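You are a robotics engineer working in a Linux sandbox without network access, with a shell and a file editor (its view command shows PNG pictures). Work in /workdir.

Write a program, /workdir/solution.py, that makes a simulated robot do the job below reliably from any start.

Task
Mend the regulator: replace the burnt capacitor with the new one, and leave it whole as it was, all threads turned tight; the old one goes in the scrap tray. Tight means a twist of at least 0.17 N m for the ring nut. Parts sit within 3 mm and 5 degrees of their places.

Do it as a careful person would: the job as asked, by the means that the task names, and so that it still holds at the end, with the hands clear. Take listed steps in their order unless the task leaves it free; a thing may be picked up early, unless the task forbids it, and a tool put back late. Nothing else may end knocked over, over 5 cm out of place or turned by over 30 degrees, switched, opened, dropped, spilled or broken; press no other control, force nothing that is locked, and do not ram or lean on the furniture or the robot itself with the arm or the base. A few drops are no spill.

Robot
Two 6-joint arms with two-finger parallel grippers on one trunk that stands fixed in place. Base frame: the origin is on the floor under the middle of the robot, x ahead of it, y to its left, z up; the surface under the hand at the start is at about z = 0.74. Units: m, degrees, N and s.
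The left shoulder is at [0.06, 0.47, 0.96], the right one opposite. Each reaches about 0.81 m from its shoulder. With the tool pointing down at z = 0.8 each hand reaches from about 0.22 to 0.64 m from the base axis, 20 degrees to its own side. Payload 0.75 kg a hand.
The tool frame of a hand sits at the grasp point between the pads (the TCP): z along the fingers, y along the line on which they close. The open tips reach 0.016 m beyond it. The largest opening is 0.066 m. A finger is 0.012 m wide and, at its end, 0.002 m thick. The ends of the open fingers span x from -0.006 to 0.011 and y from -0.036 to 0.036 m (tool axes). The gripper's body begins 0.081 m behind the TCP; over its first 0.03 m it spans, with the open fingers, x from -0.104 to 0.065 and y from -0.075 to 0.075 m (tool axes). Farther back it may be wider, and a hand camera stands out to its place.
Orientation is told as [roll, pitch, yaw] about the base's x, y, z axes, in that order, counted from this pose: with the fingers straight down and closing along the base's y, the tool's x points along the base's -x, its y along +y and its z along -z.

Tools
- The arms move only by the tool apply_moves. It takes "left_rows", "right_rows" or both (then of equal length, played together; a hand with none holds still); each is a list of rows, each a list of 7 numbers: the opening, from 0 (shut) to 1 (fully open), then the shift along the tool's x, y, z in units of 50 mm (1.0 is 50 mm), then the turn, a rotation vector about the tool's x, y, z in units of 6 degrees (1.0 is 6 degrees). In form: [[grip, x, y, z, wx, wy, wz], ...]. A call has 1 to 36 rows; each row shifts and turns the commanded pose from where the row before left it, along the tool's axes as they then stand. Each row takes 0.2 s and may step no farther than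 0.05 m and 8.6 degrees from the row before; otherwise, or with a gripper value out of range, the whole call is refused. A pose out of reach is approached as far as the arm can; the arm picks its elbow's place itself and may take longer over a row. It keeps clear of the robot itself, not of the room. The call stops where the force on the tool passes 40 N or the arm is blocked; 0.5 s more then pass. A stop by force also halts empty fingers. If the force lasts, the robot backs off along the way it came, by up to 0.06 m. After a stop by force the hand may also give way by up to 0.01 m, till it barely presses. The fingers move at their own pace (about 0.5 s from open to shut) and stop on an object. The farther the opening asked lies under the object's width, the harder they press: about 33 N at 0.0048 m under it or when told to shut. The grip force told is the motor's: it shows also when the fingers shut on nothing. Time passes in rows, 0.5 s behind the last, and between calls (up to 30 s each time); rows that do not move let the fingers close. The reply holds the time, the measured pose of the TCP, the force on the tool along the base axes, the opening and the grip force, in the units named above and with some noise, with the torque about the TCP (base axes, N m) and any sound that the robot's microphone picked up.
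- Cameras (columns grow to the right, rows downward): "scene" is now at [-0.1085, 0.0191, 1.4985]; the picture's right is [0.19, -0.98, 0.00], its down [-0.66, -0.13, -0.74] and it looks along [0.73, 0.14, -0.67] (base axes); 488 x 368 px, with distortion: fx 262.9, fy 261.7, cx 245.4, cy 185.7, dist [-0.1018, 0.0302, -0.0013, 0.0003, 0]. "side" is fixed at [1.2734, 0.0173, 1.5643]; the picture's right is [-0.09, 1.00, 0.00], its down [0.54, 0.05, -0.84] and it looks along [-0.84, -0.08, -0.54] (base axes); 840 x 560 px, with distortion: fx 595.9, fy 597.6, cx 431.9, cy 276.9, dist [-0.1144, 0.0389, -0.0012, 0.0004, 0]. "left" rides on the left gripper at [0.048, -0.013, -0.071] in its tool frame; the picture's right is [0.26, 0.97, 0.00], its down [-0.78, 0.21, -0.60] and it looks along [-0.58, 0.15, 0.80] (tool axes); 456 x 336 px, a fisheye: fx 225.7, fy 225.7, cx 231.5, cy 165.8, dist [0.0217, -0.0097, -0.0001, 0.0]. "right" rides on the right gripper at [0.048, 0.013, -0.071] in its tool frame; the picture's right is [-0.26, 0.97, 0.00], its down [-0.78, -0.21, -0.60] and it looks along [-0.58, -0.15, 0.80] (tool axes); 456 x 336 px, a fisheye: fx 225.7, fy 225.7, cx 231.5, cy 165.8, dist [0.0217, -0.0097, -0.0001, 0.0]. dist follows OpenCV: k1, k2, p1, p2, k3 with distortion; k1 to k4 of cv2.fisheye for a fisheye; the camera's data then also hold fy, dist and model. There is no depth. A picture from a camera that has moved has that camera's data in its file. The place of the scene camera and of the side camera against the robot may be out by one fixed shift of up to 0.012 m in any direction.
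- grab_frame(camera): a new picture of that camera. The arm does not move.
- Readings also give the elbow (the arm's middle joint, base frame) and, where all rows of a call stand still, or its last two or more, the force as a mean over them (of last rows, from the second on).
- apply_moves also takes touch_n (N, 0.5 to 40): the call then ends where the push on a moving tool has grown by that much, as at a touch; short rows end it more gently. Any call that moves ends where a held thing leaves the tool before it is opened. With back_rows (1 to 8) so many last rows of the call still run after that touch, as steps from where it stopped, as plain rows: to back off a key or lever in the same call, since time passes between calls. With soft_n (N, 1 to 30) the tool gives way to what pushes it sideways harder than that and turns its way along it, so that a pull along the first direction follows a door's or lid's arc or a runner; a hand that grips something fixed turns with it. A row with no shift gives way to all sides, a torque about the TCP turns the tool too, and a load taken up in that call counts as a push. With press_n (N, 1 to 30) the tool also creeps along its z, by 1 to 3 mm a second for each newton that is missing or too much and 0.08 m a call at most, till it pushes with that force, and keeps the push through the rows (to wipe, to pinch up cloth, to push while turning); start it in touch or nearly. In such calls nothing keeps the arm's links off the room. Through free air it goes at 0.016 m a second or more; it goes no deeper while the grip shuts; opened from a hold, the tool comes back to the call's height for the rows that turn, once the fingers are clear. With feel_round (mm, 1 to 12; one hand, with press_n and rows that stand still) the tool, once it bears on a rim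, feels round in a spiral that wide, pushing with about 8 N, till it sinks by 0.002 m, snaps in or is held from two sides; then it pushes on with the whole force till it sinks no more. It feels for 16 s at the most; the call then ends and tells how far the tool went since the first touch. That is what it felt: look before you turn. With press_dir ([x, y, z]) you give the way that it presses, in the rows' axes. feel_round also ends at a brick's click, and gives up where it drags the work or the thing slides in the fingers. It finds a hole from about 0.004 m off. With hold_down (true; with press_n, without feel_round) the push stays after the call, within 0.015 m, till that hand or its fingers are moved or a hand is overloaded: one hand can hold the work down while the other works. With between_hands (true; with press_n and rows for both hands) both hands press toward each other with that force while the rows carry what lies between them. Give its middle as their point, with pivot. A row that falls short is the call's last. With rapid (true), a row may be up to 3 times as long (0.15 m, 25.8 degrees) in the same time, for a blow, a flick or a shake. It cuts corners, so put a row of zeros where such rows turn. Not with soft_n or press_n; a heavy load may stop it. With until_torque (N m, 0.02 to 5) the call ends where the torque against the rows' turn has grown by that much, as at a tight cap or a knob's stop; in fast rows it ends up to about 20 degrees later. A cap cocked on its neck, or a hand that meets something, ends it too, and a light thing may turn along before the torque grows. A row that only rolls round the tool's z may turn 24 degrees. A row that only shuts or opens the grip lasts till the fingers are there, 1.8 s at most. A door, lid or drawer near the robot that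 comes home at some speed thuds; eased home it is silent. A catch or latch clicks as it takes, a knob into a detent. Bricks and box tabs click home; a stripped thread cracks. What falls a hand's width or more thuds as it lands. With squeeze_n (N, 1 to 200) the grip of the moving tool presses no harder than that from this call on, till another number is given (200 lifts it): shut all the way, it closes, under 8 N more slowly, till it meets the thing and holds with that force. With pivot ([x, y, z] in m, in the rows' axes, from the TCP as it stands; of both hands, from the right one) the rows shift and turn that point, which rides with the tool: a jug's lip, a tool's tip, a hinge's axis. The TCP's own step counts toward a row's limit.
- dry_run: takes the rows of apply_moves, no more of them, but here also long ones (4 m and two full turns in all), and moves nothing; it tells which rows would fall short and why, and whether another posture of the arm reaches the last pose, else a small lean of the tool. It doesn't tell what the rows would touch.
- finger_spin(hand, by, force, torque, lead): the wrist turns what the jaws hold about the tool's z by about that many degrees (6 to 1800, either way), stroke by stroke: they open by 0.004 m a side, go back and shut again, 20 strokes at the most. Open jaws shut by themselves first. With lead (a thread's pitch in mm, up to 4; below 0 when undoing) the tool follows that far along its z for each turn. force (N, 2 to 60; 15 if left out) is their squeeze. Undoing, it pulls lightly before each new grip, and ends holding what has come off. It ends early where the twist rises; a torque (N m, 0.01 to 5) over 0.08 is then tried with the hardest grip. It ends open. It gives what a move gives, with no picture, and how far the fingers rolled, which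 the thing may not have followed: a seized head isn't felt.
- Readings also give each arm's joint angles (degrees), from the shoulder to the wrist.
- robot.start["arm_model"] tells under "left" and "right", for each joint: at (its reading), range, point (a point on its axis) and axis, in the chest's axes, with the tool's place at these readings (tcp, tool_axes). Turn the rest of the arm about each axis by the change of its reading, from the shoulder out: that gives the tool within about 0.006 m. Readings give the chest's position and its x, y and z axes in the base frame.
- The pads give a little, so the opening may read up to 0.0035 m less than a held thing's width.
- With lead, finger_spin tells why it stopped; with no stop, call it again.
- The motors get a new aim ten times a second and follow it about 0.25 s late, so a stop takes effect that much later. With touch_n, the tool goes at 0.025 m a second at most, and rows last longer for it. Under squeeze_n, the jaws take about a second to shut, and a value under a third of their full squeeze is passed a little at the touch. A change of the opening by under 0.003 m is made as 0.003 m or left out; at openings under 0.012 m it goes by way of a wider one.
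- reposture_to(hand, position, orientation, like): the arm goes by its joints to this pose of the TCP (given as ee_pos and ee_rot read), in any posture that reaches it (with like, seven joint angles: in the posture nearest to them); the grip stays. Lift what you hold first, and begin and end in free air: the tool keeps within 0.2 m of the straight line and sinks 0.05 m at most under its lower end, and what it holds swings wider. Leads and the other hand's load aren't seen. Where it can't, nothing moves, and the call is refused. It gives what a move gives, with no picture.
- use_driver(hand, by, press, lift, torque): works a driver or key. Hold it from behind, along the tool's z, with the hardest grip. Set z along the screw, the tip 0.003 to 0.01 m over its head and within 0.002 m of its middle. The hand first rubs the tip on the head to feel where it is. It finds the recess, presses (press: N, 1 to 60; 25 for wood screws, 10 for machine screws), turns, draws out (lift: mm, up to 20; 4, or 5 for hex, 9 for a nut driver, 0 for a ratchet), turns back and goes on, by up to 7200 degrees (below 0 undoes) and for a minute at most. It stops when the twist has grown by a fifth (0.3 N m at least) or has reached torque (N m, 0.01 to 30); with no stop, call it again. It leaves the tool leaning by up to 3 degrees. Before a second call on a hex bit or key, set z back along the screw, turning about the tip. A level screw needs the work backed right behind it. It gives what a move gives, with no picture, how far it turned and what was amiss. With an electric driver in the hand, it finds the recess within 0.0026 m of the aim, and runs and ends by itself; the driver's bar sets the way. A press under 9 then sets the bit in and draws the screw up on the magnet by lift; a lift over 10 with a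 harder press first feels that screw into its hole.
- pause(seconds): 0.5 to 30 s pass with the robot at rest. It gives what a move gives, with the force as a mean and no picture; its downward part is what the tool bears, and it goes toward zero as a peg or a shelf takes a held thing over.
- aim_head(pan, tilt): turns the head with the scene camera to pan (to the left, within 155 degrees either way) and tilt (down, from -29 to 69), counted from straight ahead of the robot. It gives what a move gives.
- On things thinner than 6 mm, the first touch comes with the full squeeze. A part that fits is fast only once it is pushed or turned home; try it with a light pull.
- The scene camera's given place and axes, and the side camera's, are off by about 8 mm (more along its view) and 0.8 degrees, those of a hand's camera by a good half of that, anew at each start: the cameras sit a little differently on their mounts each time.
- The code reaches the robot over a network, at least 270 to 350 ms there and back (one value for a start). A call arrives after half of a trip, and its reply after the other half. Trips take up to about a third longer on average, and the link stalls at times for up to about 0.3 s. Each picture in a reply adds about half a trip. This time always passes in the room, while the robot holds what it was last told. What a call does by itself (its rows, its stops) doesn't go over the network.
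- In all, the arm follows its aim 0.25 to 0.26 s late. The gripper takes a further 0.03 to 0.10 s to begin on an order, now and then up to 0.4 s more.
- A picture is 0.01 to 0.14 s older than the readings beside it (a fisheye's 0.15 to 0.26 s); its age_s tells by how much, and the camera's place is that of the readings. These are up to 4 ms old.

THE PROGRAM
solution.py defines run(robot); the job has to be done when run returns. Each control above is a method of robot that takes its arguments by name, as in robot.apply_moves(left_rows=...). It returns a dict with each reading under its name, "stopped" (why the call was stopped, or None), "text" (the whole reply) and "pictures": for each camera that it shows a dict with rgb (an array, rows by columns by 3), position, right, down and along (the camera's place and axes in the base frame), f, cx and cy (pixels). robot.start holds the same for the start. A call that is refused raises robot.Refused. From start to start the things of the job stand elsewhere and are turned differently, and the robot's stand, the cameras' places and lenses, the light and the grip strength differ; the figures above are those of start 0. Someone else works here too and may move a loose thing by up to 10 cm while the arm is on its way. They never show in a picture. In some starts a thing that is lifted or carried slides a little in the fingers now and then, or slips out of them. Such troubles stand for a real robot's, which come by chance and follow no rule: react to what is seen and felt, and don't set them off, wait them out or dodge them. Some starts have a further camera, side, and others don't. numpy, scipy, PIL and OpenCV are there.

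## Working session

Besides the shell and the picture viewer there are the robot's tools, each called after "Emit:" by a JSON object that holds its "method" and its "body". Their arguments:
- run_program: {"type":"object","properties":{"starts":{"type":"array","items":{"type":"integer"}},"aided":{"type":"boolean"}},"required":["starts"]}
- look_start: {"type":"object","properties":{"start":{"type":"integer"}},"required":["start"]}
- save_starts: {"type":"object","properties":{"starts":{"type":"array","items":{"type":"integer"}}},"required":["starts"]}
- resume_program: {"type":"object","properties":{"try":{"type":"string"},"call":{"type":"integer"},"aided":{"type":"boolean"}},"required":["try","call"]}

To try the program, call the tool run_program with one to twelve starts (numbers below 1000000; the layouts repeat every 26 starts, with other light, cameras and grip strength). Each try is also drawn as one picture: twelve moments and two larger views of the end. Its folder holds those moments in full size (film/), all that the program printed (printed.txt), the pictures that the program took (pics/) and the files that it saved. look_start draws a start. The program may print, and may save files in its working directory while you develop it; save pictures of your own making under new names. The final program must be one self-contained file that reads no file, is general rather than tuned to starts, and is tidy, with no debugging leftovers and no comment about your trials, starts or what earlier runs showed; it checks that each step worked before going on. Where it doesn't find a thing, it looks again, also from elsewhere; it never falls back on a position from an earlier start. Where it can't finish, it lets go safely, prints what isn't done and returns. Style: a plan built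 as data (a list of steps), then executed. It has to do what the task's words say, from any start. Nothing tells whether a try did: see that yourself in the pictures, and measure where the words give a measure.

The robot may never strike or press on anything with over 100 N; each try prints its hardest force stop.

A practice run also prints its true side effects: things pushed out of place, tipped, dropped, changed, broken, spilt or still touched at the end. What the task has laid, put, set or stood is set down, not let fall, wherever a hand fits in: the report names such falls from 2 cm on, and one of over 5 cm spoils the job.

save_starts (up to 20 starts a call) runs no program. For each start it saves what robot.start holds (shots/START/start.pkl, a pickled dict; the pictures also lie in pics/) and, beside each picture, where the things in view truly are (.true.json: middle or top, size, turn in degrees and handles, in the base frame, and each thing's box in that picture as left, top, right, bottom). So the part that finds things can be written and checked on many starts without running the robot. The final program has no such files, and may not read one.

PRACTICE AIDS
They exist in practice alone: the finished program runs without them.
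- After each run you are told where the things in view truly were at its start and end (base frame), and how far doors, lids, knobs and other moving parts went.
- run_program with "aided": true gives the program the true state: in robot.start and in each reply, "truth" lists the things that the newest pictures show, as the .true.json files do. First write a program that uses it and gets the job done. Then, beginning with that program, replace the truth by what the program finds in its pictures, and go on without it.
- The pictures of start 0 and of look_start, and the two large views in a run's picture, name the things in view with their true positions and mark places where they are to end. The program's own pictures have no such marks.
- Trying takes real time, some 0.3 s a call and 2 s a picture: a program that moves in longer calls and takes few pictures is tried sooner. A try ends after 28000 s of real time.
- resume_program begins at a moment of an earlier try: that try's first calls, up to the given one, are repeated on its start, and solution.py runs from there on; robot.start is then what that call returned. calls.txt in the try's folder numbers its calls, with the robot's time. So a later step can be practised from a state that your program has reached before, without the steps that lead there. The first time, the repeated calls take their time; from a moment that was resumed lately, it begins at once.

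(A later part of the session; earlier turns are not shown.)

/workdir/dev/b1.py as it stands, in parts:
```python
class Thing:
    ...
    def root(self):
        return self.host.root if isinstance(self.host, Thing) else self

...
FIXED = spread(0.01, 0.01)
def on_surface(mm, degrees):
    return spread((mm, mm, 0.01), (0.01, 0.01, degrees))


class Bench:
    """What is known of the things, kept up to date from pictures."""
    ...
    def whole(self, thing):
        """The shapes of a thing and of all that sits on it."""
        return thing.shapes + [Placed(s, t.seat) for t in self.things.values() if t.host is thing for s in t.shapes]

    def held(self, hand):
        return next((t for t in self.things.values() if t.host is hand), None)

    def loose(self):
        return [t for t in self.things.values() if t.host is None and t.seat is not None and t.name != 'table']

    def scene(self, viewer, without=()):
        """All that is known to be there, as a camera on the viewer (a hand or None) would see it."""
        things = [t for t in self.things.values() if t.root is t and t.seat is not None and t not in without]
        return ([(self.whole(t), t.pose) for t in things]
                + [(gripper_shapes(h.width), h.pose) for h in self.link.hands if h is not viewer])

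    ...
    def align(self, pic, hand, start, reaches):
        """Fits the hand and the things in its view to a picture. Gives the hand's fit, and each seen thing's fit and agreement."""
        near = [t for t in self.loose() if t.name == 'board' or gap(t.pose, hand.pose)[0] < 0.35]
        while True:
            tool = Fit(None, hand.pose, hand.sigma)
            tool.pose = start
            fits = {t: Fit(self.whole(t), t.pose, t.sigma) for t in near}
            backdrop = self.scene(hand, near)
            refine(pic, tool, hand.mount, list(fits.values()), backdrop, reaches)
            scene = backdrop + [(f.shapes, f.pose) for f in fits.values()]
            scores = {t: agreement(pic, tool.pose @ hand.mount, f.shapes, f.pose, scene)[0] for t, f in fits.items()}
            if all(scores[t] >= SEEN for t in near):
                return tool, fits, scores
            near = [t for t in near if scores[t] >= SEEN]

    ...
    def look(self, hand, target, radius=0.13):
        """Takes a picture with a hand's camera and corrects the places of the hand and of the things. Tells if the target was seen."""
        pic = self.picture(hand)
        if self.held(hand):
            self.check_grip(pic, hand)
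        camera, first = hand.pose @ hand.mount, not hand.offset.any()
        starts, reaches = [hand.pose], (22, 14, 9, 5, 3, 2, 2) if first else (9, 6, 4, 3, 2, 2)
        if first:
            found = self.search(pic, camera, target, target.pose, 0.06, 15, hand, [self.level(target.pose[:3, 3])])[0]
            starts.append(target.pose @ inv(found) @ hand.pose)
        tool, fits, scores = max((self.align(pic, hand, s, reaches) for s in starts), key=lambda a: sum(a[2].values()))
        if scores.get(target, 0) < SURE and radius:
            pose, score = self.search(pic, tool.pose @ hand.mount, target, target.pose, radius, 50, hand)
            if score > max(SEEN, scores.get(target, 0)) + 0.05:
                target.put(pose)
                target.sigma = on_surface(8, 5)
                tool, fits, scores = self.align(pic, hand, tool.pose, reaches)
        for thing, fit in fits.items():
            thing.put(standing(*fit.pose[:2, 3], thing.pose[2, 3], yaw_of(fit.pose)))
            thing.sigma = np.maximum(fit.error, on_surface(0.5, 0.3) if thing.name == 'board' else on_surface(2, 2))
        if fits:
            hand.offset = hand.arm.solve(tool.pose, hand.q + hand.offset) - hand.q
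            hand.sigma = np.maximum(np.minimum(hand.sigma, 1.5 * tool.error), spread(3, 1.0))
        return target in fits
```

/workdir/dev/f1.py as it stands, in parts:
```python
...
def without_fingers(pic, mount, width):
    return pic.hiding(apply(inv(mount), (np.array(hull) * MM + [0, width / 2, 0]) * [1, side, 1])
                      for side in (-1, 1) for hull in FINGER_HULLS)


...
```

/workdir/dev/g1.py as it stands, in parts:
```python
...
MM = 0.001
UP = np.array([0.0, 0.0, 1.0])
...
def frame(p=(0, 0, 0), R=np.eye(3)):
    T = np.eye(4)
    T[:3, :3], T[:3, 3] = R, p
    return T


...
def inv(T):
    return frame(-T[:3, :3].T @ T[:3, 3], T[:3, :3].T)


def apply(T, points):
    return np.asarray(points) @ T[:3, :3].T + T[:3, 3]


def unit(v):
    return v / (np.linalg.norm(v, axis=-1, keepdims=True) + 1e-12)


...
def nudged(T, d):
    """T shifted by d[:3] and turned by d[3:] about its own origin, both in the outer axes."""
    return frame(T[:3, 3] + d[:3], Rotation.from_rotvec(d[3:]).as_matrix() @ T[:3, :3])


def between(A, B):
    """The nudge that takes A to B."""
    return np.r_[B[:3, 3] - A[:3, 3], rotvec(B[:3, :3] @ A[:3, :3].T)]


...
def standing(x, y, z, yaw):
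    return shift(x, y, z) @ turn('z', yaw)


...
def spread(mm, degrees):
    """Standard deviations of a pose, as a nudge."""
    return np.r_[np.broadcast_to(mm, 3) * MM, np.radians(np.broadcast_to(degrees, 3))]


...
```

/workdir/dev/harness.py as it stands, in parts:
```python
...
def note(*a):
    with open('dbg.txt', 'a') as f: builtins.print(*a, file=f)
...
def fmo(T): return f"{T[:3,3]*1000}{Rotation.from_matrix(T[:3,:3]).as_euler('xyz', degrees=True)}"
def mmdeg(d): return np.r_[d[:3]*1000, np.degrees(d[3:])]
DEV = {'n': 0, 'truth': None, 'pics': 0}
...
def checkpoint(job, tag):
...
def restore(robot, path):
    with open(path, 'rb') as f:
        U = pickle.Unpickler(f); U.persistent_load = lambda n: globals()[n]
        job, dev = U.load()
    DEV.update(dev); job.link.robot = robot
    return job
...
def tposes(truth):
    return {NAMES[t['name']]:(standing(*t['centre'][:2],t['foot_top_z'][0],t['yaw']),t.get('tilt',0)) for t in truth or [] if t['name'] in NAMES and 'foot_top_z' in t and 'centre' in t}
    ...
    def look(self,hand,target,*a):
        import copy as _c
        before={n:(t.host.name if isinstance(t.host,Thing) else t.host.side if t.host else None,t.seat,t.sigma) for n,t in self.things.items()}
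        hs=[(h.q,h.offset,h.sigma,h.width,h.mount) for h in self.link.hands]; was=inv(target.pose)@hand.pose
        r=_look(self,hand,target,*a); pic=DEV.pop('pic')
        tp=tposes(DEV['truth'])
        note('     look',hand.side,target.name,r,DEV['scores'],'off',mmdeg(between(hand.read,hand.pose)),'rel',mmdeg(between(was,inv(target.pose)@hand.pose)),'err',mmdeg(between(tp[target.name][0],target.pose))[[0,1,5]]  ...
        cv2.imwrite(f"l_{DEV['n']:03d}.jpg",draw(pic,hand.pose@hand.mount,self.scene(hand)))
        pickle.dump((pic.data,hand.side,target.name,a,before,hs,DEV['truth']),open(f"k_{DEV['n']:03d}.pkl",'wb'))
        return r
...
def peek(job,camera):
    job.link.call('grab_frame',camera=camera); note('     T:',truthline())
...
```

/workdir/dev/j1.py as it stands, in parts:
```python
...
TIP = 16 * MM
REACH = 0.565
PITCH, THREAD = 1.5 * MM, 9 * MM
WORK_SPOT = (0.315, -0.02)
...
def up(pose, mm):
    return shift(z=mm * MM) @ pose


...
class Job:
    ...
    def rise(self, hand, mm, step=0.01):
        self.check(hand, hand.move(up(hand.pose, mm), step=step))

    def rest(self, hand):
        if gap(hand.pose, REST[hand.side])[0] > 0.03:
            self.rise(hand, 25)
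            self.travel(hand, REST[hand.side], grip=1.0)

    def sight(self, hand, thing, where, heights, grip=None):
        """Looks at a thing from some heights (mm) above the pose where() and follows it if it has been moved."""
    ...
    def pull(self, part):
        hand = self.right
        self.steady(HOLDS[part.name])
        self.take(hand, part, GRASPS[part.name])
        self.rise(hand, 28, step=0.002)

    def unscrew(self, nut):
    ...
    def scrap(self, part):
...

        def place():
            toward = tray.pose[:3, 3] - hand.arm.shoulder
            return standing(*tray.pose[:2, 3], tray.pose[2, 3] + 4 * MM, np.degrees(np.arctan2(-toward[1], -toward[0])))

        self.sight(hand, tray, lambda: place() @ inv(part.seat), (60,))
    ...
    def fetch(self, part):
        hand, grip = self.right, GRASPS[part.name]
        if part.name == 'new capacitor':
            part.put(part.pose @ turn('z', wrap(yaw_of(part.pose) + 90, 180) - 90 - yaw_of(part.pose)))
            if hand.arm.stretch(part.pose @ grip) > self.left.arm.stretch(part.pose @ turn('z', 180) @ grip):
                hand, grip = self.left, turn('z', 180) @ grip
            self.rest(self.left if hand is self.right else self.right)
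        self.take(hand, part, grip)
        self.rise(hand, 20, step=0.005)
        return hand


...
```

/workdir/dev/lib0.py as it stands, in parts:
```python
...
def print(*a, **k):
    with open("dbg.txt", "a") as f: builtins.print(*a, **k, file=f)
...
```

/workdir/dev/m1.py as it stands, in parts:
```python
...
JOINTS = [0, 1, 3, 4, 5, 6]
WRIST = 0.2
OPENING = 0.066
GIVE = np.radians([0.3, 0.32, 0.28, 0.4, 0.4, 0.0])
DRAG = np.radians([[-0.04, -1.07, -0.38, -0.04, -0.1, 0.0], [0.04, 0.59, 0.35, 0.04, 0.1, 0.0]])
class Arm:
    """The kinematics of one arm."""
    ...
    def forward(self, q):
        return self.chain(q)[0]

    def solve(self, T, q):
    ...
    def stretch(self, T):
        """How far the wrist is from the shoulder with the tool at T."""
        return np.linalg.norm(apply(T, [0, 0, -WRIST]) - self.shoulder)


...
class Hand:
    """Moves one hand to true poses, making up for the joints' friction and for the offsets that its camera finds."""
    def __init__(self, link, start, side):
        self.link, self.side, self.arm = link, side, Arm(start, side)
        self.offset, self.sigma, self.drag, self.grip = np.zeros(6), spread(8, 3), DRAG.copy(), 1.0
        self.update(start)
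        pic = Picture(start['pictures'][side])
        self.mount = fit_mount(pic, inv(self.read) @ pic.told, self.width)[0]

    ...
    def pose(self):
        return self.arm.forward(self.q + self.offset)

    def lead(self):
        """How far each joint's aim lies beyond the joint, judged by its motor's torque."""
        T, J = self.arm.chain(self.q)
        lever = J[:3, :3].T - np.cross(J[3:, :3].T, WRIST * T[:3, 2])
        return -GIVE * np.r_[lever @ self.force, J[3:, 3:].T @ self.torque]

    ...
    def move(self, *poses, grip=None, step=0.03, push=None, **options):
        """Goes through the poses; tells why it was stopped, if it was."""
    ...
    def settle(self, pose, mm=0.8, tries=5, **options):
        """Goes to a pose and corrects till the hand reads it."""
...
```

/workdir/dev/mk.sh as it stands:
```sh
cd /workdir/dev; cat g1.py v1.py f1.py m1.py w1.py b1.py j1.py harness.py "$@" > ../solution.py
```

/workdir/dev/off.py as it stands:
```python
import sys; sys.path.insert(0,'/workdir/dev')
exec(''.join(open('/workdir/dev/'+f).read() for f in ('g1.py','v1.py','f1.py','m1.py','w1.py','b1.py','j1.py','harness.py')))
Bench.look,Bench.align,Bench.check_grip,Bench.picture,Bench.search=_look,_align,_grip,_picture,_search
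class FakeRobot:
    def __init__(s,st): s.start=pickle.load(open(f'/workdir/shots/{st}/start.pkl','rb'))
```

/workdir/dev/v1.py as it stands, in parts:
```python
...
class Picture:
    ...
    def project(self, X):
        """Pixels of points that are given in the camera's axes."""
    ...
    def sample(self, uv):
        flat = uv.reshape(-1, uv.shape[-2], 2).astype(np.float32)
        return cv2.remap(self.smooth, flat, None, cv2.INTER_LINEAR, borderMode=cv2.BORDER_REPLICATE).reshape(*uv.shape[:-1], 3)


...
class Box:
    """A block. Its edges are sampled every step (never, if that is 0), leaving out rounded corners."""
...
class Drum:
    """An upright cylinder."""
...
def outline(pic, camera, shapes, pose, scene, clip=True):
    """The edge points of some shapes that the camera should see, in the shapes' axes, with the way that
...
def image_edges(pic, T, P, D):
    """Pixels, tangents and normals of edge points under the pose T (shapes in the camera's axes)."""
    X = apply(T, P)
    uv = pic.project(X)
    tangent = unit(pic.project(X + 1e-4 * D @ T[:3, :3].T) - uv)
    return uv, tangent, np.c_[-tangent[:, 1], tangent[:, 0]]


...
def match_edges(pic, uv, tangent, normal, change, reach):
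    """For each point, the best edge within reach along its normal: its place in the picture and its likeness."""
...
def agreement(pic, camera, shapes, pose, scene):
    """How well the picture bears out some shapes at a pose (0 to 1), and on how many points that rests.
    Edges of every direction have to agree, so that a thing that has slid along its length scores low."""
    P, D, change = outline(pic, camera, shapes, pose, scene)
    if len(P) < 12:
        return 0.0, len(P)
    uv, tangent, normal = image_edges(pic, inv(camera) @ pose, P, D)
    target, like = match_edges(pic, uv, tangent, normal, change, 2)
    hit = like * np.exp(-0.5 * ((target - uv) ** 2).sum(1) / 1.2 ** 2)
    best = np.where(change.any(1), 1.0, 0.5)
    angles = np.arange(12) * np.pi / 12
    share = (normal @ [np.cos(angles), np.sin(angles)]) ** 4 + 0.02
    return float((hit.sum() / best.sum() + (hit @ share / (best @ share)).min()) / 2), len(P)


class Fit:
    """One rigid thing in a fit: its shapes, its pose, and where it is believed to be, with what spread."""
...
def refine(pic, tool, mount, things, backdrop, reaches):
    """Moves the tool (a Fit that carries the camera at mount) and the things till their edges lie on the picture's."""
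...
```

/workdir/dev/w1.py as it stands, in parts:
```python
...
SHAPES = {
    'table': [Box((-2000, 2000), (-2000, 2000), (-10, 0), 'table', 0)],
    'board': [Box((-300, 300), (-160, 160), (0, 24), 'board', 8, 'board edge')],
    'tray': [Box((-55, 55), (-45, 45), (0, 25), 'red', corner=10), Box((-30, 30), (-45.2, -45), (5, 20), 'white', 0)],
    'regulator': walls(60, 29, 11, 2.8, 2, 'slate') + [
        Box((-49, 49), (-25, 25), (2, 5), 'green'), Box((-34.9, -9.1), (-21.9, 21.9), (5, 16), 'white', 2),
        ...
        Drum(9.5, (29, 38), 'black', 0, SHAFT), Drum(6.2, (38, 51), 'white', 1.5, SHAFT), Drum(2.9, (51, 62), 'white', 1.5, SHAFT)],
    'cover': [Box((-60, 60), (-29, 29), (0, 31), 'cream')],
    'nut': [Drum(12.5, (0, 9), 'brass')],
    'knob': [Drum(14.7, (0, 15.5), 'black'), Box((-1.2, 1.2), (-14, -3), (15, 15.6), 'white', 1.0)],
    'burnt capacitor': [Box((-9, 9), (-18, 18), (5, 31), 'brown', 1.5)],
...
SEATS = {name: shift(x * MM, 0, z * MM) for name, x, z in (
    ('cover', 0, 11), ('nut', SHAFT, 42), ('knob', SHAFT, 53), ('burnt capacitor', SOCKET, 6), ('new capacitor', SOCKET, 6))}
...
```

View /workdir/v/a.png

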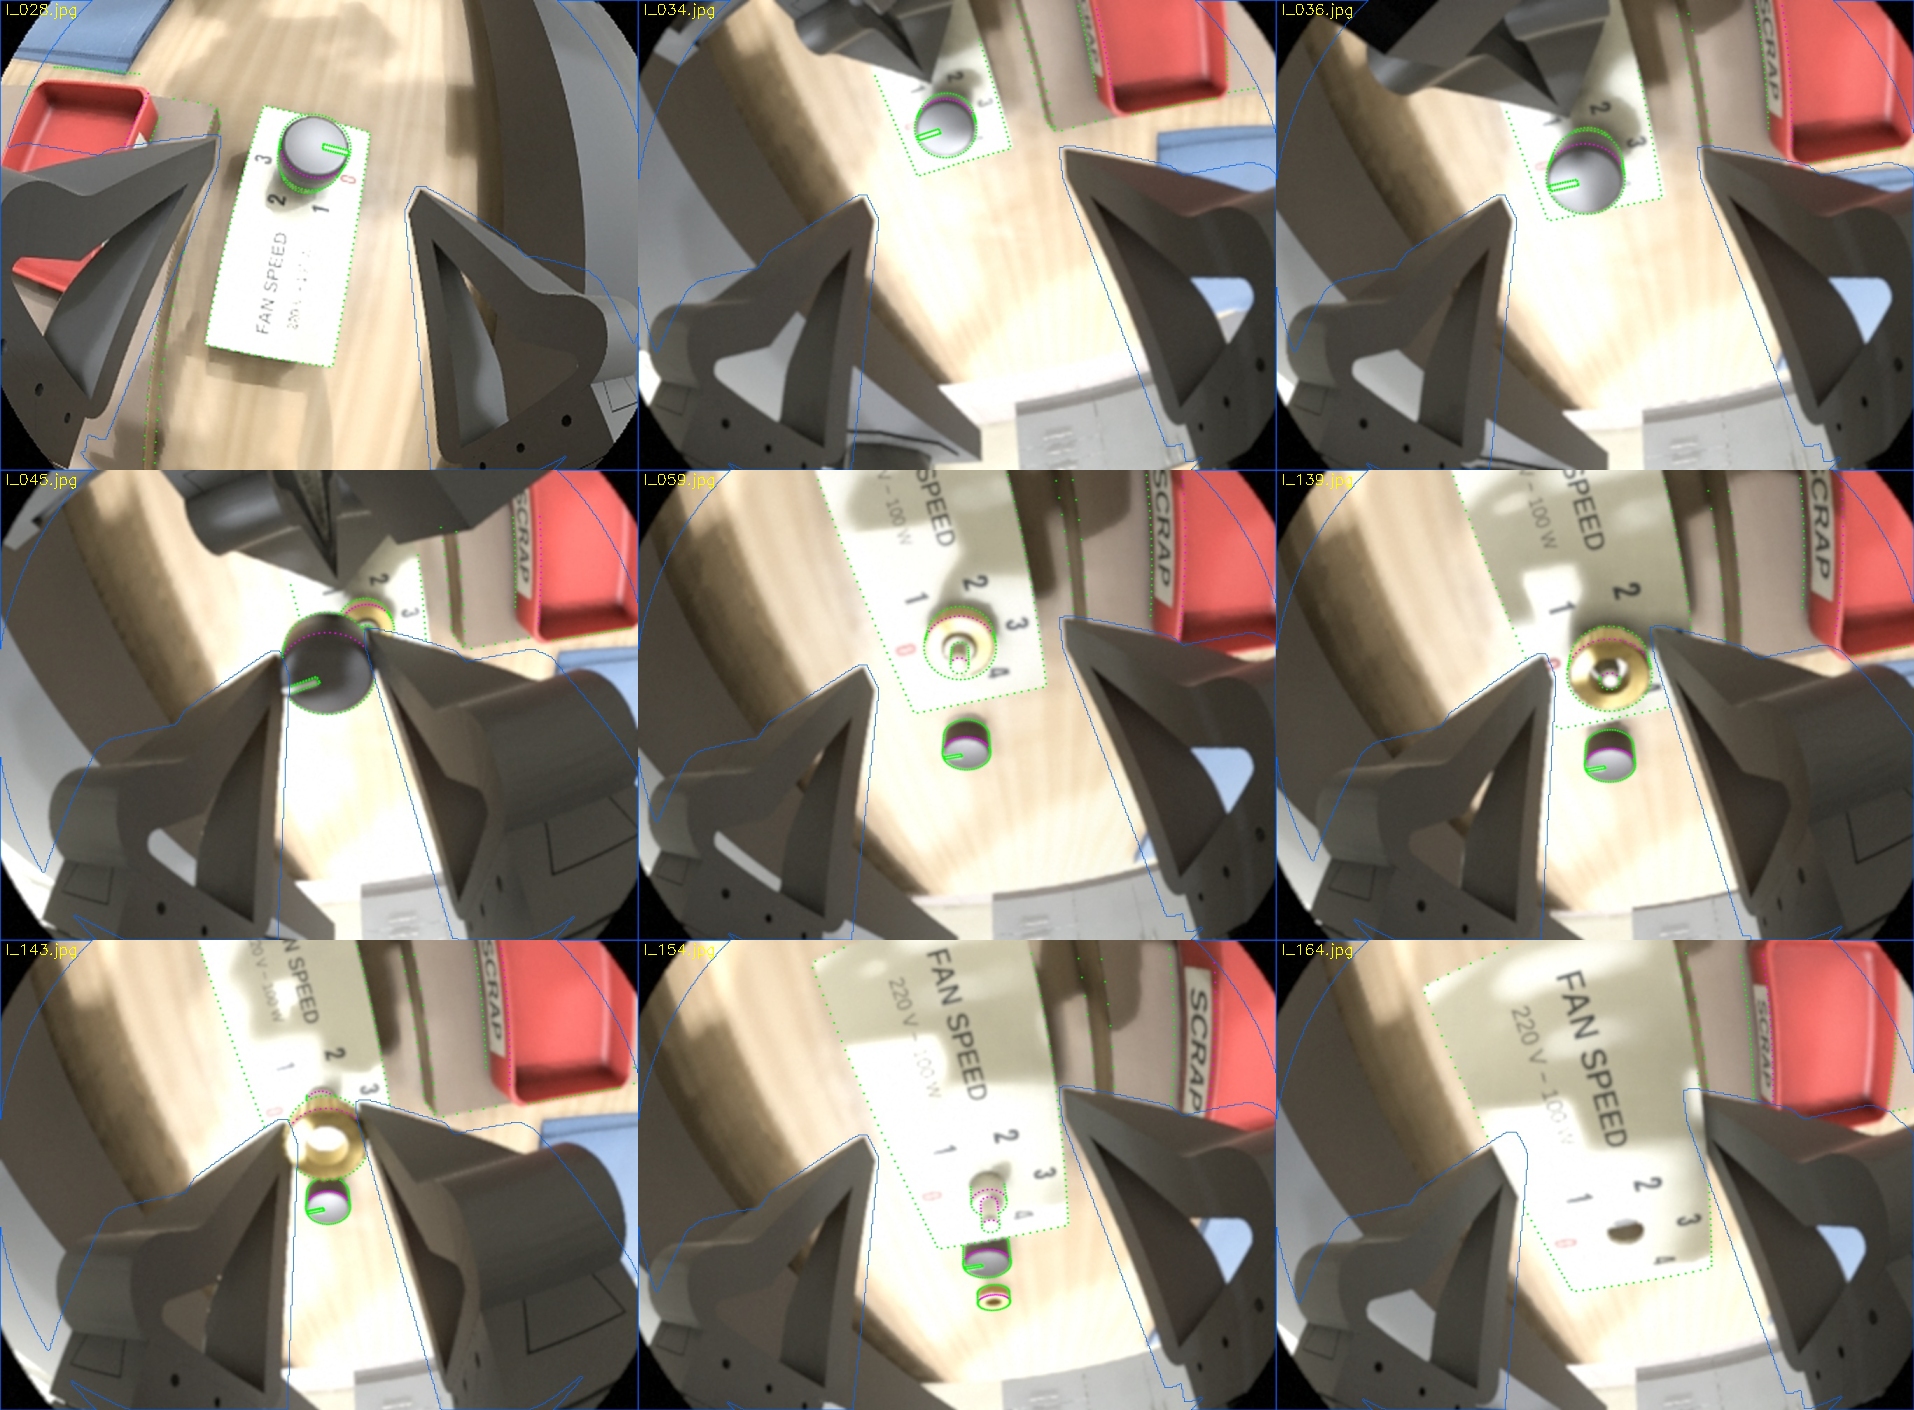

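```bash
cd /workdir; cat >> dev/off.py <<'E'
class FakeLink: pass
def loadk(f):
    """bench, hand, target, pic, truth as they were before that look"""
    data,side,target,a,before,hs,truth=pickle.load(open(f,'rb'))
    st=int(f.split('start')[1].split('/')[0])
    link=FakeLink(); link.hands=[]
    start=pickle.load(open('/workdir/shots/0/start.pkl','rb'))
    for s,(q,off,sig,w,m,*rest) in zip(('left','right'),hs):
        h=Hand.__new__(Hand); h.side=s; h.arm=Arm(start,s); h.q,h.offset,h.sigma,h.width,h.mount=q,off,sig,w,m; h.read=h.arm.forward(q); h.base=rest[0] if rest else off; link.hands.append(h)
    b=Bench(link); H={h.side:h for h in link.hands}
    for n,(host,seat,sig) in before.items(): b[n].host=H.get(host) or (b[host] if host else None); b[n].seat=seat; b[n].sigma=sig
    hand=H[side]; pic=without_fingers(Picture(data),hand.mount,hand.width); b.picture=lambda h:pic
    return b,hand,b[target],pic,{n:p for n,(p,t) in tposes(truth).items() if t<3}
E
cat > dev/t23.py <<'E'
exec(open('/workdir/dev/off.py').read())
import glob
views=[]
for f in sorted(glob.glob('runs/020_start0/k_*.pkl'))[:21]:
    b,h,tg,pic,tp=loadk(f)
    tp['board']=standing(.527,.215,.74,-90); tp['tray']=standing(.442,-.02,.764,-90)
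    if b.held(h): continue
    G=tp['regulator']@inv(b['regulator'].pose)
    for hh in b.link.hands: hh.offset=hh.arm.solve(G@hh.pose,hh.q+hh.offset)-hh.q
    for n,t in b.things.items():
        if t.host is None and n in tp: t.seat=tp[n]
        elif t.host is None and n!='table' and t.seat is not None: t.seat=G@t.seat
    near=[t for t in b.loose()]
    tool=Fit(None,h.pose,spread(8,3)); fits=[Fit(b.whole(t),t.pose,on_surface(.4,.4) if t.name!='board' else FIXED) for t in near]
    refine(pic,tool,h.mount,fits,b.scene(h,near),(12,8,5,3,2,2))
    for t,ft in zip(near,fits): t.seat=ft.pose
    print(f[-7:],h.side,mmdeg(between(h.read,tool.pose)),mmdeg(tool.error))
    views.append((f[-7:-4],b,h,pic,tool.pose@h.mount))
free=[]
def box(n,i,*ks):
    for k in ks: free.append((n,SHAPES[n][i],k))
box('board',0,'lo0','hi0','lo1','hi2','lo2'); box('tray',0,'lo0','hi0','lo1','hi1','lo2','hi2'); box('cover',0,'lo0','hi0','lo1','hi1','hi2'); box('knob',0,'r','z0','z1'); box('nut',0,'r','z0','z1')
n=len(free); cams=[v[-1] for v in views]
def get(s,k): return s.radius if k=='r' else s.z[int(k[1])] if k[0]=='z' else getattr(s,k[:2])[int(k[2])]
tot=np.zeros(n)
for it in range(4):
    A=np.diag(np.r_[np.full(n,(1.5*MM)**-2),np.tile(spread(10,4)**-2,len(views))]); bb=np.zeros(len(A)); bb[:n]=-tot*(1.5*MM)**-2
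    for v,(_,b,h,pic,_) in enumerate(views):
        cam=cams[v]; scene=b.scene(h)
        for name,t in b.things.items():
            if t.root.seat is None or name=='table': continue
            for s in t.shapes:
                P,D,ch=outline(pic,cam,[s],t.pose,scene)
                if not len(P): continue
                uv,tn,nr=image_edges(pic,inv(cam)@t.pose,P,D); tg,like=match_edges(pic,uv,tn,nr,ch,3); miss=((tg-uv)*nr).sum(1); W=apply(t.pose,P)
                g=np.stack([((pic.project(apply(inv(cam),W+1e-5*e))-uv)*nr).sum(1)/1e-5 for e in np.eye(3)],1); gl=g@t.pose[:3,:3]
                J=np.zeros((len(P),len(A))); J[:,n+6*v:n+6*v+6]=-np.c_[g,np.cross(W-cam[:3,3],g)]
                for k,(_,ss,key) in enumerate(free):
                    if ss is not s: continue
                    if key=='r': J[:,k]=(gl[:,:2]*unit(P[:,:2])).sum(1)
                    else: ax=2 if key[0]=='z' else int(key[2]); J[:,k]=gl[:,ax]*(abs(P[:,ax]-get(s,key))<1e-7)
                w=like**2/(1+(miss/.8)**2)/1.5**2; A+=J.T@(J*w[:,None]); bb+=J.T@(w*miss)
    C=np.linalg.inv(A); d=C@bb; tot+=d[:n]
    cams=[nudged(c,e) for c,e in zip(cams,d[n:].reshape(-1,6))]
    for (_,s,k),e in zip(free,d):
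        if k=='r': s.radius+=e
        elif k[0]=='z': s.z[int(k[1])]+=e
        else: ax=int(k[2]); arr=getattr(s,k[:2]); s.points[abs(s.points[:,ax]-arr[ax])<1e-7,ax]+=e; arr[ax]+=e
print([f"{nm} {k} {get(s,k)*1e3:.1f}±{np.sqrt(C[i,i])*1e3:.1f}" for i,(nm,s,k) in enumerate(free)])
for (tag,b,h,pic,_),c in zip(views,cams): print(tag,h.side,mmdeg(between(h.read,c@inv(h.mount))))
E
python3 dev/t23.py
```

```text
008.pkl left [-20.2  12.4  -5.9  -1.2   0.1   2.5] [1.9 1.  3.8 0.6 0.6 0.8]
010.pkl left [-1.  -2.8 -0.5 -0.7 -2.1 -0.8] [0.5 0.4 0.3 0.1 0.3 0.2]
028.pkl left [-3.2  0.3 -2.7  0.5 -3.1  0.5] [0.5 0.7 0.4 0.4 0.3 0.2]
034.pkl right [ 1.9 -7.3  3.2  0.9  1.  -2.5] [1.1 1.4 1.4 0.9 0.5 0.5]
036.pkl right [ 1.6 -5.7  1.8 -0.4  1.1 -3.4] [0.7 0.8 0.8 0.9 0.5 0.3]
057.pkl right [-0.2 -3.3  0.5 -2.1 -0.4 -3.1] [0.7 0.8 0.6 0.4 0.4 0.2]
059.pkl right [ 1.7 -3.   0.8 -2.3  0.8 -2.8] [0.7 0.6 0.4 0.3 0.5 0.2]
075.pkl right [ 1.5 -4.   0.3 -1.9  0.8 -2.8] [0.4 0.5 0.4 0.3 0.4 0.2]
091.pkl right [ 1.8 -4.7  0.5 -1.5  1.1 -2.8] [0.4 0.5 0.4 0.3 0.4 0.2]
107.pkl right [ 2.2 -4.3  0.4 -1.7  1.2 -3. ] [0.4 0.5 0.4 0.3 0.4 0.2]
123.pkl right [ 1.6 -4.7  0.4 -1.8  0.5 -3.3] [0.4 0.5 0.4 0.3 0.4 0.2]
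139.pkl right [ 1.5 -4.9  0.4 -1.7  0.7 -3.3] [0.4 0.5 0.4 0.3 0.4 0.2]
152.pkl right [ 0.6 -4.4 -0.5 -1.5 -0.2 -3.1] [0.5 0.7 0.5 0.3 0.3 0.2]
154.pkl right [ 2.3 -4.3 -0.2 -1.5  1.  -2.9] [0.5 0.6 0.3 0.2 0.5 0.2]
172.pkl left [-2.5  1.8 -2.9  1.3 -1.8  0.2] [0.4 0.5 0.4 0.3 0.3 0.2]
179.pkl right [ 0.1 -1.4  0.2 -0.4  2.6 -1.8] [0.5 0.6 0.5 0.2 0.3 0.1]
181.pkl right [ 0.2 -0.5  0.3 -0.   2.9 -1.5] [0.3 0.4 0.3 0.3 0.2 0.1]
['board lo0 -300.1±1.4', 'board hi0 299.8±0.6', 'board lo1 -159.8±0.2', 'board hi2 24.0±0.6', 'board lo2 1.0±0.7', 'tray lo0 -55.2±0.4', 'tray hi0 54.5±0.5', 'tray lo1 -44.0±0.5', 'tray hi1 44.4±0.8', 'tray lo2 0.5±0.8', 'tray hi2 23.8±0.6', 'cover lo0 -60.5±0.4', 'cover hi0 60.2±0.3', 'cover lo1 -29.2±0.2', 'cover hi1 29.4±0.1', 'cover hi2 30.9±0.5', 'knob r 14.5±0.1', 'knob z0 -0.5±0.4', 'knob z1 14.3±0.3', 'nut r 12.4±0.1', 'nut z0 0.4±0.4', 'nut z1 8.4±0.3']
008 left [-21.1  12.   -7.8  -0.9   0.1   2.8]
010 left [-1.1 -2.8  0.2 -0.8 -2.2 -0.8]
028 left [-2.4  0.7 -2.   0.5 -2.4  0.5]
034 right [ 1.4 -6.8  1.   0.1  0.8 -3.3]
036 right [ 2.  -5.2  1.  -0.7  1.  -3.1]
057 right [ 1.1 -4.   0.9 -1.5  0.4 -3. ]
059 right [ 2.  -3.4  1.2 -1.6  1.  -2.8]
075 right [ 1.6 -4.2  0.7 -1.3  0.7 -2.9]
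091 right [ 1.8 -4.8  0.7 -1.   0.9 -3. ]
107 right [ 2.2 -4.3  0.5 -1.2  1.1 -3.1]
123 right [ 1.9 -4.4  0.6 -1.3  0.8 -3.2]
139 right [ 1.9 -4.5  0.7 -1.1  1.1 -3.2]
152 right [ 2.  -4.3  0.5 -1.3  0.7 -3. ]
154 right [ 2.4 -3.9  0.4 -1.4  1.  -3. ]
172 left [-2.6  1.8 -2.5  1.5 -2.   0.3]
179 right [ 0.7 -1.6  0.2 -0.2  3.  -1.8]
181 right [ 0.2 -0.6  0.2  0.   3.  -1.6]
```

```bash
cd /workdir; python3 - <<'E'
def sub(f,*pairs):
    s=open('dev/'+f).read()
    for a,b in zip(pairs[::2],pairs[1::2]):
        assert a in s,(f,a)
        s=s.replace(a,b)
    open('dev/'+f,'w').write(s)
open('dev/sub.py','w').write('''def sub(f,*pairs):
    s=open('/workdir/dev/'+f).read()
    for a,b in zip(pairs[::2],pairs[1::2]):
        assert a in s,(f,a)
        s=s.replace(a,b)
    open('/workdir/dev/'+f,'w').write(s)
''')
sub('w1.py',"Box((-55, 55), (-45, 45), (0, 25), 'red', corner=10), Box((-30, 30), (-45.2, -45)","Box((-55, 55), (-44.3, 44.3), (0, 24), 'red', corner=10), Box((-30, 30), (-44.5, -44)",
 "(-29, 29), (0, 31), 'cream')","(-29.2, 29.2), (0, 31), 'cream')","Box((-60, 60), (-29.2","Box((-60.2, 60.2), (-29.2","Drum(12.5, (0, 9), 'brass')","Drum(12.4, (0, 8.6), 'brass')","Drum(14.7, (0, 15.5), 'black'), Box((-1.2, 1.2), (-14, -3), (15, 15.6)","Drum(14.5, (0, 14.7), 'black'), Box((-1.2, 1.2), (-14, -3), (14.5, 15.2)")
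sub('v1.py',"""    best = np.where(change.any(1), 1.0, 0.5)
    angles""","""    glare = (pic.sample(uv[:, None] + [[-2], [2]] * normal[:, None])[..., 1] > 232).all(1)
    best = np.maximum(hit, np.where(glare, 0.25, np.where(change.any(1), 1.0, 0.5)))
    angles""")
sub('m1.py',"self.offset, self.sigma, self.drag, self.grip = np.zeros(6), spread(8, 3), DRAG.copy(), 1.0","self.offset, self.usual, self.looks = np.zeros(6), np.zeros(6), 0\n        self.drag, self.grip = DRAG.copy(), 1.0",
'''    def lead(self):''','''    def belief(self):
        """Where the tool should be before a picture tells more: at the place last found, and turned as it usually is."""
        sigma = (spread(8, 3), spread(4, 1.5), spread(3, (0.6, 0.6, 1.0)))[min(self.looks, 2)]
        return Fit(None, frame(self.pose[:3, 3], self.arm.forward(self.q + self.usual)[:3, :3]), sigma)

    def found_at(self, pose):
        self.offset = self.arm.solve(pose, self.q + self.offset) - self.q
        self.usual = self.usual + (self.offset - self.usual) / np.clip(self.looks, 1, 5)
        self.looks += 1

    def strain(self, pose):
        """Above 1 where a pose is out of the arm's reach or too near the end of a joint's range."""
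        q = self.arm.solve(pose, self.q + self.offset) - self.offset
        room = np.minimum(q - self.arm.range[:, 0], self.arm.range[:, 1] - q).min()
        return max(self.arm.stretch(pose) / REACH, 1.1 - room)

    def lead(self):''',"WRIST = 0.2\n","WRIST, REACH = 0.2, 0.57\n")
sub('b1.py',"tool = Fit(None, hand.pose, hand.sigma)","tool = hand.belief()","not hand.offset.any()","not hand.looks","""            hand.offset = hand.arm.solve(tool.pose, hand.q + hand.offset) - hand.q
            hand.sigma = np.maximum(np.minimum(hand.sigma, 1.5 * tool.error), spread(3, 1.0))
""","""            hand.found_at(tool.pose)
""")
sub('harness.py',"(h.q,h.offset,h.sigma,h.width,h.mount)","(h.q,h.offset,h.looks,h.width,h.mount,h.usual)")
sub('off.py',"h.q,h.offset,h.sigma,h.width,h.mount=q,off,sig,w,m; h.read=h.arm.forward(q); h.base=rest[0] if rest else off;","h.q,h.offset,h.width,h.mount=q,off,w,m; h.read=h.arm.forward(q); h.usual=rest[0] if rest else off; h.looks=sig if rest else 3;")
sub('j1.py',"REACH = 0.565\n","","""        self.rise(hand, 28, step=0.002)
""","""        self.rise(hand, 28, step=0.002)
""","""        def place():
            toward = tray.pose[:3, 3] - hand.arm.shoulder
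            return standing(*tray.pose[:2, 3], tray.pose[2, 3] + 4 * MM, np.degrees(np.arctan2(-toward[1], -toward[0])))
""","""        def place():
            x, y, z = tray.pose[:3, 3] + 4 * MM * UP - 0.015 * unit((tray.pose[:3, 3] - hand.arm.shoulder) * [1, 1, 0])
            return min((standing(x, y, z, yaw) for yaw in range(-130, -60, 5)), key=lambda p: hand.strain(p @ inv(part.seat)))
""","""            self.rest(self.left if hand is self.right else self.right)
""","""            self.rise(self.left, 35)
            self.rest(self.left if hand is self.right else self.right)
""")
E
cat > dev/x1.py <<'E'
def run(robot):
    j=restore(robot,'/workdir/runs/020_start0/ck_198_removeburn.pkl'); L,R=j.left,j.right; b=j.bench
    for h in (L,R): h.usual=h.offset.copy(); h.looks=3
    for n,t in b.things.items(): t.shapes=SHAPES[n]
    part=b['new capacitor']; hand=j.fetch(part); DEV.pop('pic',None); checkpoint(j,'fetched')
    where=lambda: j.regulator.pose@SEATS[part.name]@inv(part.seat)
    j.sight(hand,j.regulator,where,(50,16)); DEV.pop('pic',None); checkpoint(j,'hover')
    rel=lambda: note('   at',fmo(inv(j.regulator.pose@SEATS[part.name])@part.pose))
    hand.settle(up(where(),8),0.5,tries=8); rel(); peek(j,hand.side)
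    hand.move(up(where(),4),step=0.002); rel(); peek(j,hand.side)
    for f in (2,5,8,12,16):
        hand.move(frame(np.r_[where()[:2,3],hand.pose[2,3]],where()[:3,:3]),push=-f*UP); rel(); peek(j,hand.side)
E
sh dev/mk.sh x1.py
```

```text
(no output)
```

Emit:
{"method": "resume_program", "body": {"try": "020_start0", "call": 198, "aided": true}}

```text
start 0: the program ran to its end; ended at 457 s after 38 calls; force stops 0; side effects: regulator base was pushed out of place; new capacitor is still touched; picture: runs/021_start0/film.png
truly, at the start (base frame, m): regulator cover middle [0.442, 0.215, 0.79], turned -90.0 degrees; new capacitor middle [0.427, 0.075, 0.781], turned -90.0 degrees; ring nut middle [0.442, 0.185, 0.81], turned -90.0 degrees; speed knob middle [0.442, 0.185, 0.825], turned -90.0 degrees; scrap tray top [0.442, -0.02, 0.768], turned -90.0 degrees; scrap tray middle [0.442, -0.02, 0.776], turned -90.0 degrees; regulator base middle [0.442, 0.215, 0.795], turned -90.0 degrees; brown job board middle [0.527, 0.215, 0.755], turned -90.0 degrees
truly, at the end (base frame, m): regulator cover middle [0.291, -0.299, 0.755], turned -89.0 degrees; new capacitor middle [0.308, -0.003, 0.761], turned -89.0 degrees; ring nut middle [0.289, -0.196, 0.744], turned -99.0 degrees; speed knob middle [0.295, -0.139, 0.748], turned -94.0 degrees; burnt capacitor middle [0.434, -0.031, 0.777], turned -118.0 degrees; scrap tray top [0.442, -0.02, 0.768], turned -90.0 degrees; regulator base middle [0.309, -0.025, 0.771], turned -89.0 degrees; scrap tray middle [0.442, -0.02, 0.776], turned -90.0 degrees; brown job board middle [0.527, 0.215, 0.755], turned -90.0 degrees
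```

```bash
cd /workdir; cat > dev/g.sh <<'E'
grep -v -E "grab_f" $1 | sed -E 's/(cover|nut|knob|burnt|new c) \[[^]]*\] y-?[0-9]+ t(0|90)( \| |$)//g' | cut -c1-${2:-230}
E
sh dev/g.sh runs/021_start0/dbg.txt; tail -5 runs/021_start0/printed.txt
```

```text
#199 apply_ t=394.4 L7 [314.6  35.3 795.3][ 0.6 47.2 91. ] F[ 6.4 -6.2 -9.7] T[-26  22 -16] w0.0 g26   
#200 apply_ t=396.5 R6 [440.5 -33.6 852.6][  -1.3   34.9 -131. ] F[ 0.8  0.8 -8.6] T[ 29 -16  -5] w48.8 g0   
#201 apply_ t=401.9 R22 [ 290.9 -316.3  981.8][  1.   -0.7 -46.1] F[6.7 6.4 0.1] T[ 31 -17  -6] w65.8 g0   
#202 apply_ t=405.0 L11 [434.7  88.2 867.4][ 0.7 34.8 89.4] F[-11.5   7.7   0.6] T[-12 -25  25] w66.0 g0   
     T: regul [309 -25 740] y-90 t0
     look left new capacitor True {'board': 0.58, 'tray': 0.87, 'regul': 0.47, 'knob': 0.69, 'new c': 0.66} off [ 5.5 -3.1  2.7  0.1 -2.7 -0.3] rel [-1.  -1.   2.4  0.1 -0.2 -0.5] err [ 6.6 -2.6 -1.1]
#204 apply_ t=407.7 L5 [433.6  84.8 818.4][-0.1 34.9 88.8] F[ 2.6 -1.5  3.9] T[ 10  28 -32] w66.0 g0   
     T: regul [309 -25 740] y-90 t0
     look left new capacitor True {'board': 0.57, 'tray': 0.81, 'regul': 0.46, 'new c': 0.68} off [ 5.6 -2.7  1.7  0.6 -2.7 -0.4] rel [-0.4  0.  -0.8  0.1  0.3  0.5] err [ 6.5 -2.7 -1.5]
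#206 apply_ t=410.6 L5 [432.1  83.8 798.1][ 0.3 34.8 88.9] F[-0.7  1.3  3.3] T[  4  27 -25] w54.1 g0   
#207 apply_ t=412.2 L4 [432.7  83.7 799. ][ 0.3 35.  88.8] F[-10.    5.3   3.1] T[  3 -32  20] w54.1 g0   
#208 apply_ t=413.8 L4 [432.9  83.4 799.3][-0.1 35.1 88.1] F[-9.7  5.5  2.5] T[ -6 -25  29] w54.1 g0   
#209 apply_ t=415.4 L4 [434.2  84.5 799. ][-0.4 35.1 87.7] F[-2.2  2.   3.7] T[-8 23 -7] w54.1 g0   
#210 apply_ t=417.1 L1 [434.9  84.5 798.9][-0.5 35.1 88. ] F[0.7 0.5 3.6] T[  3  26 -29] w34.7 g33   
#211 apply_ t=419.6 L8 [435.8  83.9 820.4][-0.2 35.2 87.9] F[-1.  -0.9 -8.9] T[ -6 -26  26] w34.7 g33   
== checkpoint 211 fetched
#212 apply_ t=422.4 L10 [311.1   8.6 826.2][-0.6 34.7 89.4] F[ 0.8 -0.5  4.5] T[ 15  26 -28] w34.7 g33   
     T: new c seat[-3 -4 47] y2 t1 | regul [309 -25 740] y-90 t0
     grip new capacitor 0.53 moved [-0.2  0.  -0.9  0.2 -0.3 -0.2] seat [-9.1  0.  33. ]
     look left regulator True {'board': 0.71, 'regul': 0.6, 'knob': 0.68} off [ 3.8 -4.2  2.  -0.1 -2.4 -0.3] rel [-1.5 -0.3 -1.4 -0.3  0.2  0.3] err [ 5.1 -2.3 -0.2]
#214 apply_ t=424.9 L5 [316.    7.2 796.4][-0.5 35.5 88.9] F[-5.6  7.   5.6] T[  7  25 -34] w34.7 g33   
     T: new c seat[-1  2 18] y1 t0 | regul [309 -25 740] y-90 t0
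     grip new capacitor 0.36 moved [ 0.1  0.  -0.1  0.1  0.1 -0.1] seat [-9.   0.1 32.8]
     look left regulator True {'board': 0.91, 'tray': 0.36, 'regul': 0.59} off [ 4.  -3.6  0.5  0.1 -2.3 -0.2] rel [-0.1  0.6 -0.9 -0.  -0.1  0.1] err [ 4.9 -2.5 -0.1]
== checkpoint 215 hover
#216 apply_ t=427.3 L4 [314.8   4.3 788. ][-0.7 35.7 89.2] F[-2.8  4.8  5.7] T[  6  26 -28] w34.7 g34   
#217 apply_ t=428.9 L4 [313.3   5.6 784.3][-0.6 35.3 88.8] F[-4.5  4.3  2.4] T[ -4 -15  23] w34.7 g32   
#218 apply_ t=430.5 L4 [312.5   7.6 782.4][-0.1 34.9 89.5] F[  7.4 -10.   -7.6] T[  8  19 -23] w34.7 g33   
#219 apply_ t=432.1 L4 [313.7   5.9 789. ][-0.7 35.4 88.9] F[ 2.7 -2.5 -8.2] T[-3 19 -2] w34.7 g33   
#220 apply_ t=433.8 L4 [314.9   5.7 786.9][-0.3 35.5 89.4] F[-5.8  6.9  4.3] T[ 2 -1  8] w34.7 g33   
#221 apply_ t=435.4 L4 [315.3   6.5 785.4][-0.7 35.2 89. ] F[-1.   2.7  3.9] T[ -2  29 -14] w34.7 g34   
#222 apply_ t=437.0 L4 [314.4   7.3 784.6][-0.4 35.  89.3] F[ 6.1 -7.2 -8.1] T[-2 -3 10] w34.7 g33   
#223 apply_ t=438.6 L4 [314.5   6.8 785.7][-0.3 35.2 89.5] F[ 4.5 -6.9 -8.6] T[ -5 -26  25] w34.7 g33   
   at [-0.7  0.5  7.7][-0.2  0.1  0.2]
     T: new c seat[-1  0  9] y1 t0 | regul [309 -25 740] y-90 t0
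#225 apply_ t=440.9 L5 [313.    5.4 781.7][-0.7 35.3 88.9] F[0.2 1.7 7.2] T[  5  26 -37] w34.7 g33   
   at [ 0.8 -0.8  3.7][ 0.2 -0.1 -0. ]
     T: new c seat[ 0 -1  5] y0 t1 | regul [309 -26 740] y-89 t0
#227 apply_ t=443.2 L5 [313.1   5.2 781.7][-0.7 35.2 88.8] F[-0.5 -0.7  4.7] T[  1 -16   4] w34.7 g33   
   at [ 1.  -0.7  3.7][ 0.2  0.  -0.2]
     T: new c seat[ 0 -1  5] y0 t1 | regul [309 -26 740] y-89 t0
#229 apply_ t=446.1 L8 [313.    6.2 780.7][ 0.1 35.1 89.5] F[-4.7  4.4 11.3] T[-26 -24  19] w34.7 g34   
   at [-0.1 -1.1  2.6][-0.5  0.2  0. ]
     T: new c seat[ 0 -1  4] y0 t0 | regul [309 -25 740] y-89 t0
#231 apply_ t=449.0 L8 [313.3   7.1 778.6][-0.4 35.3 89.1] F[ 4.3 -5.3 11.7] T[-31  24 -10] w34.7 g33   
   at [-1.  -0.7  0.6][-0.1 -0.  -0. ]
     T: new c seat[ 0 -1  2] y0 t0 | regul [309 -24 740] y-89 t0
#233 apply_ t=452.5 L10 [313.7   6.8 776.4][-0.4 35.1 89.4] F[-3.8  4.6 25.2] T[-35  18 -17] w34.7 g33   ['heard: snap']
   at [-0.7 -0.2 -1.6][-0.1  0.1  0.3]
     T: new c seat[ 0 -1 -1] y0 t0 | regul [309 -24 740] y-89 t0
#235 apply_ t=456.0 L11 [313.9   6.3 776.4][-0.4 35.  89.3] F[ 4.1 -5.8 20.7] T[-29   9 -20] w34.7 g33   
   at [-0.3 -0.  -1.6][-0.1  0.2  0.2]
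     T: new c seat[ 0 -1 -1] y0 t0 | regul [309 -25 740] y-89 t0
```

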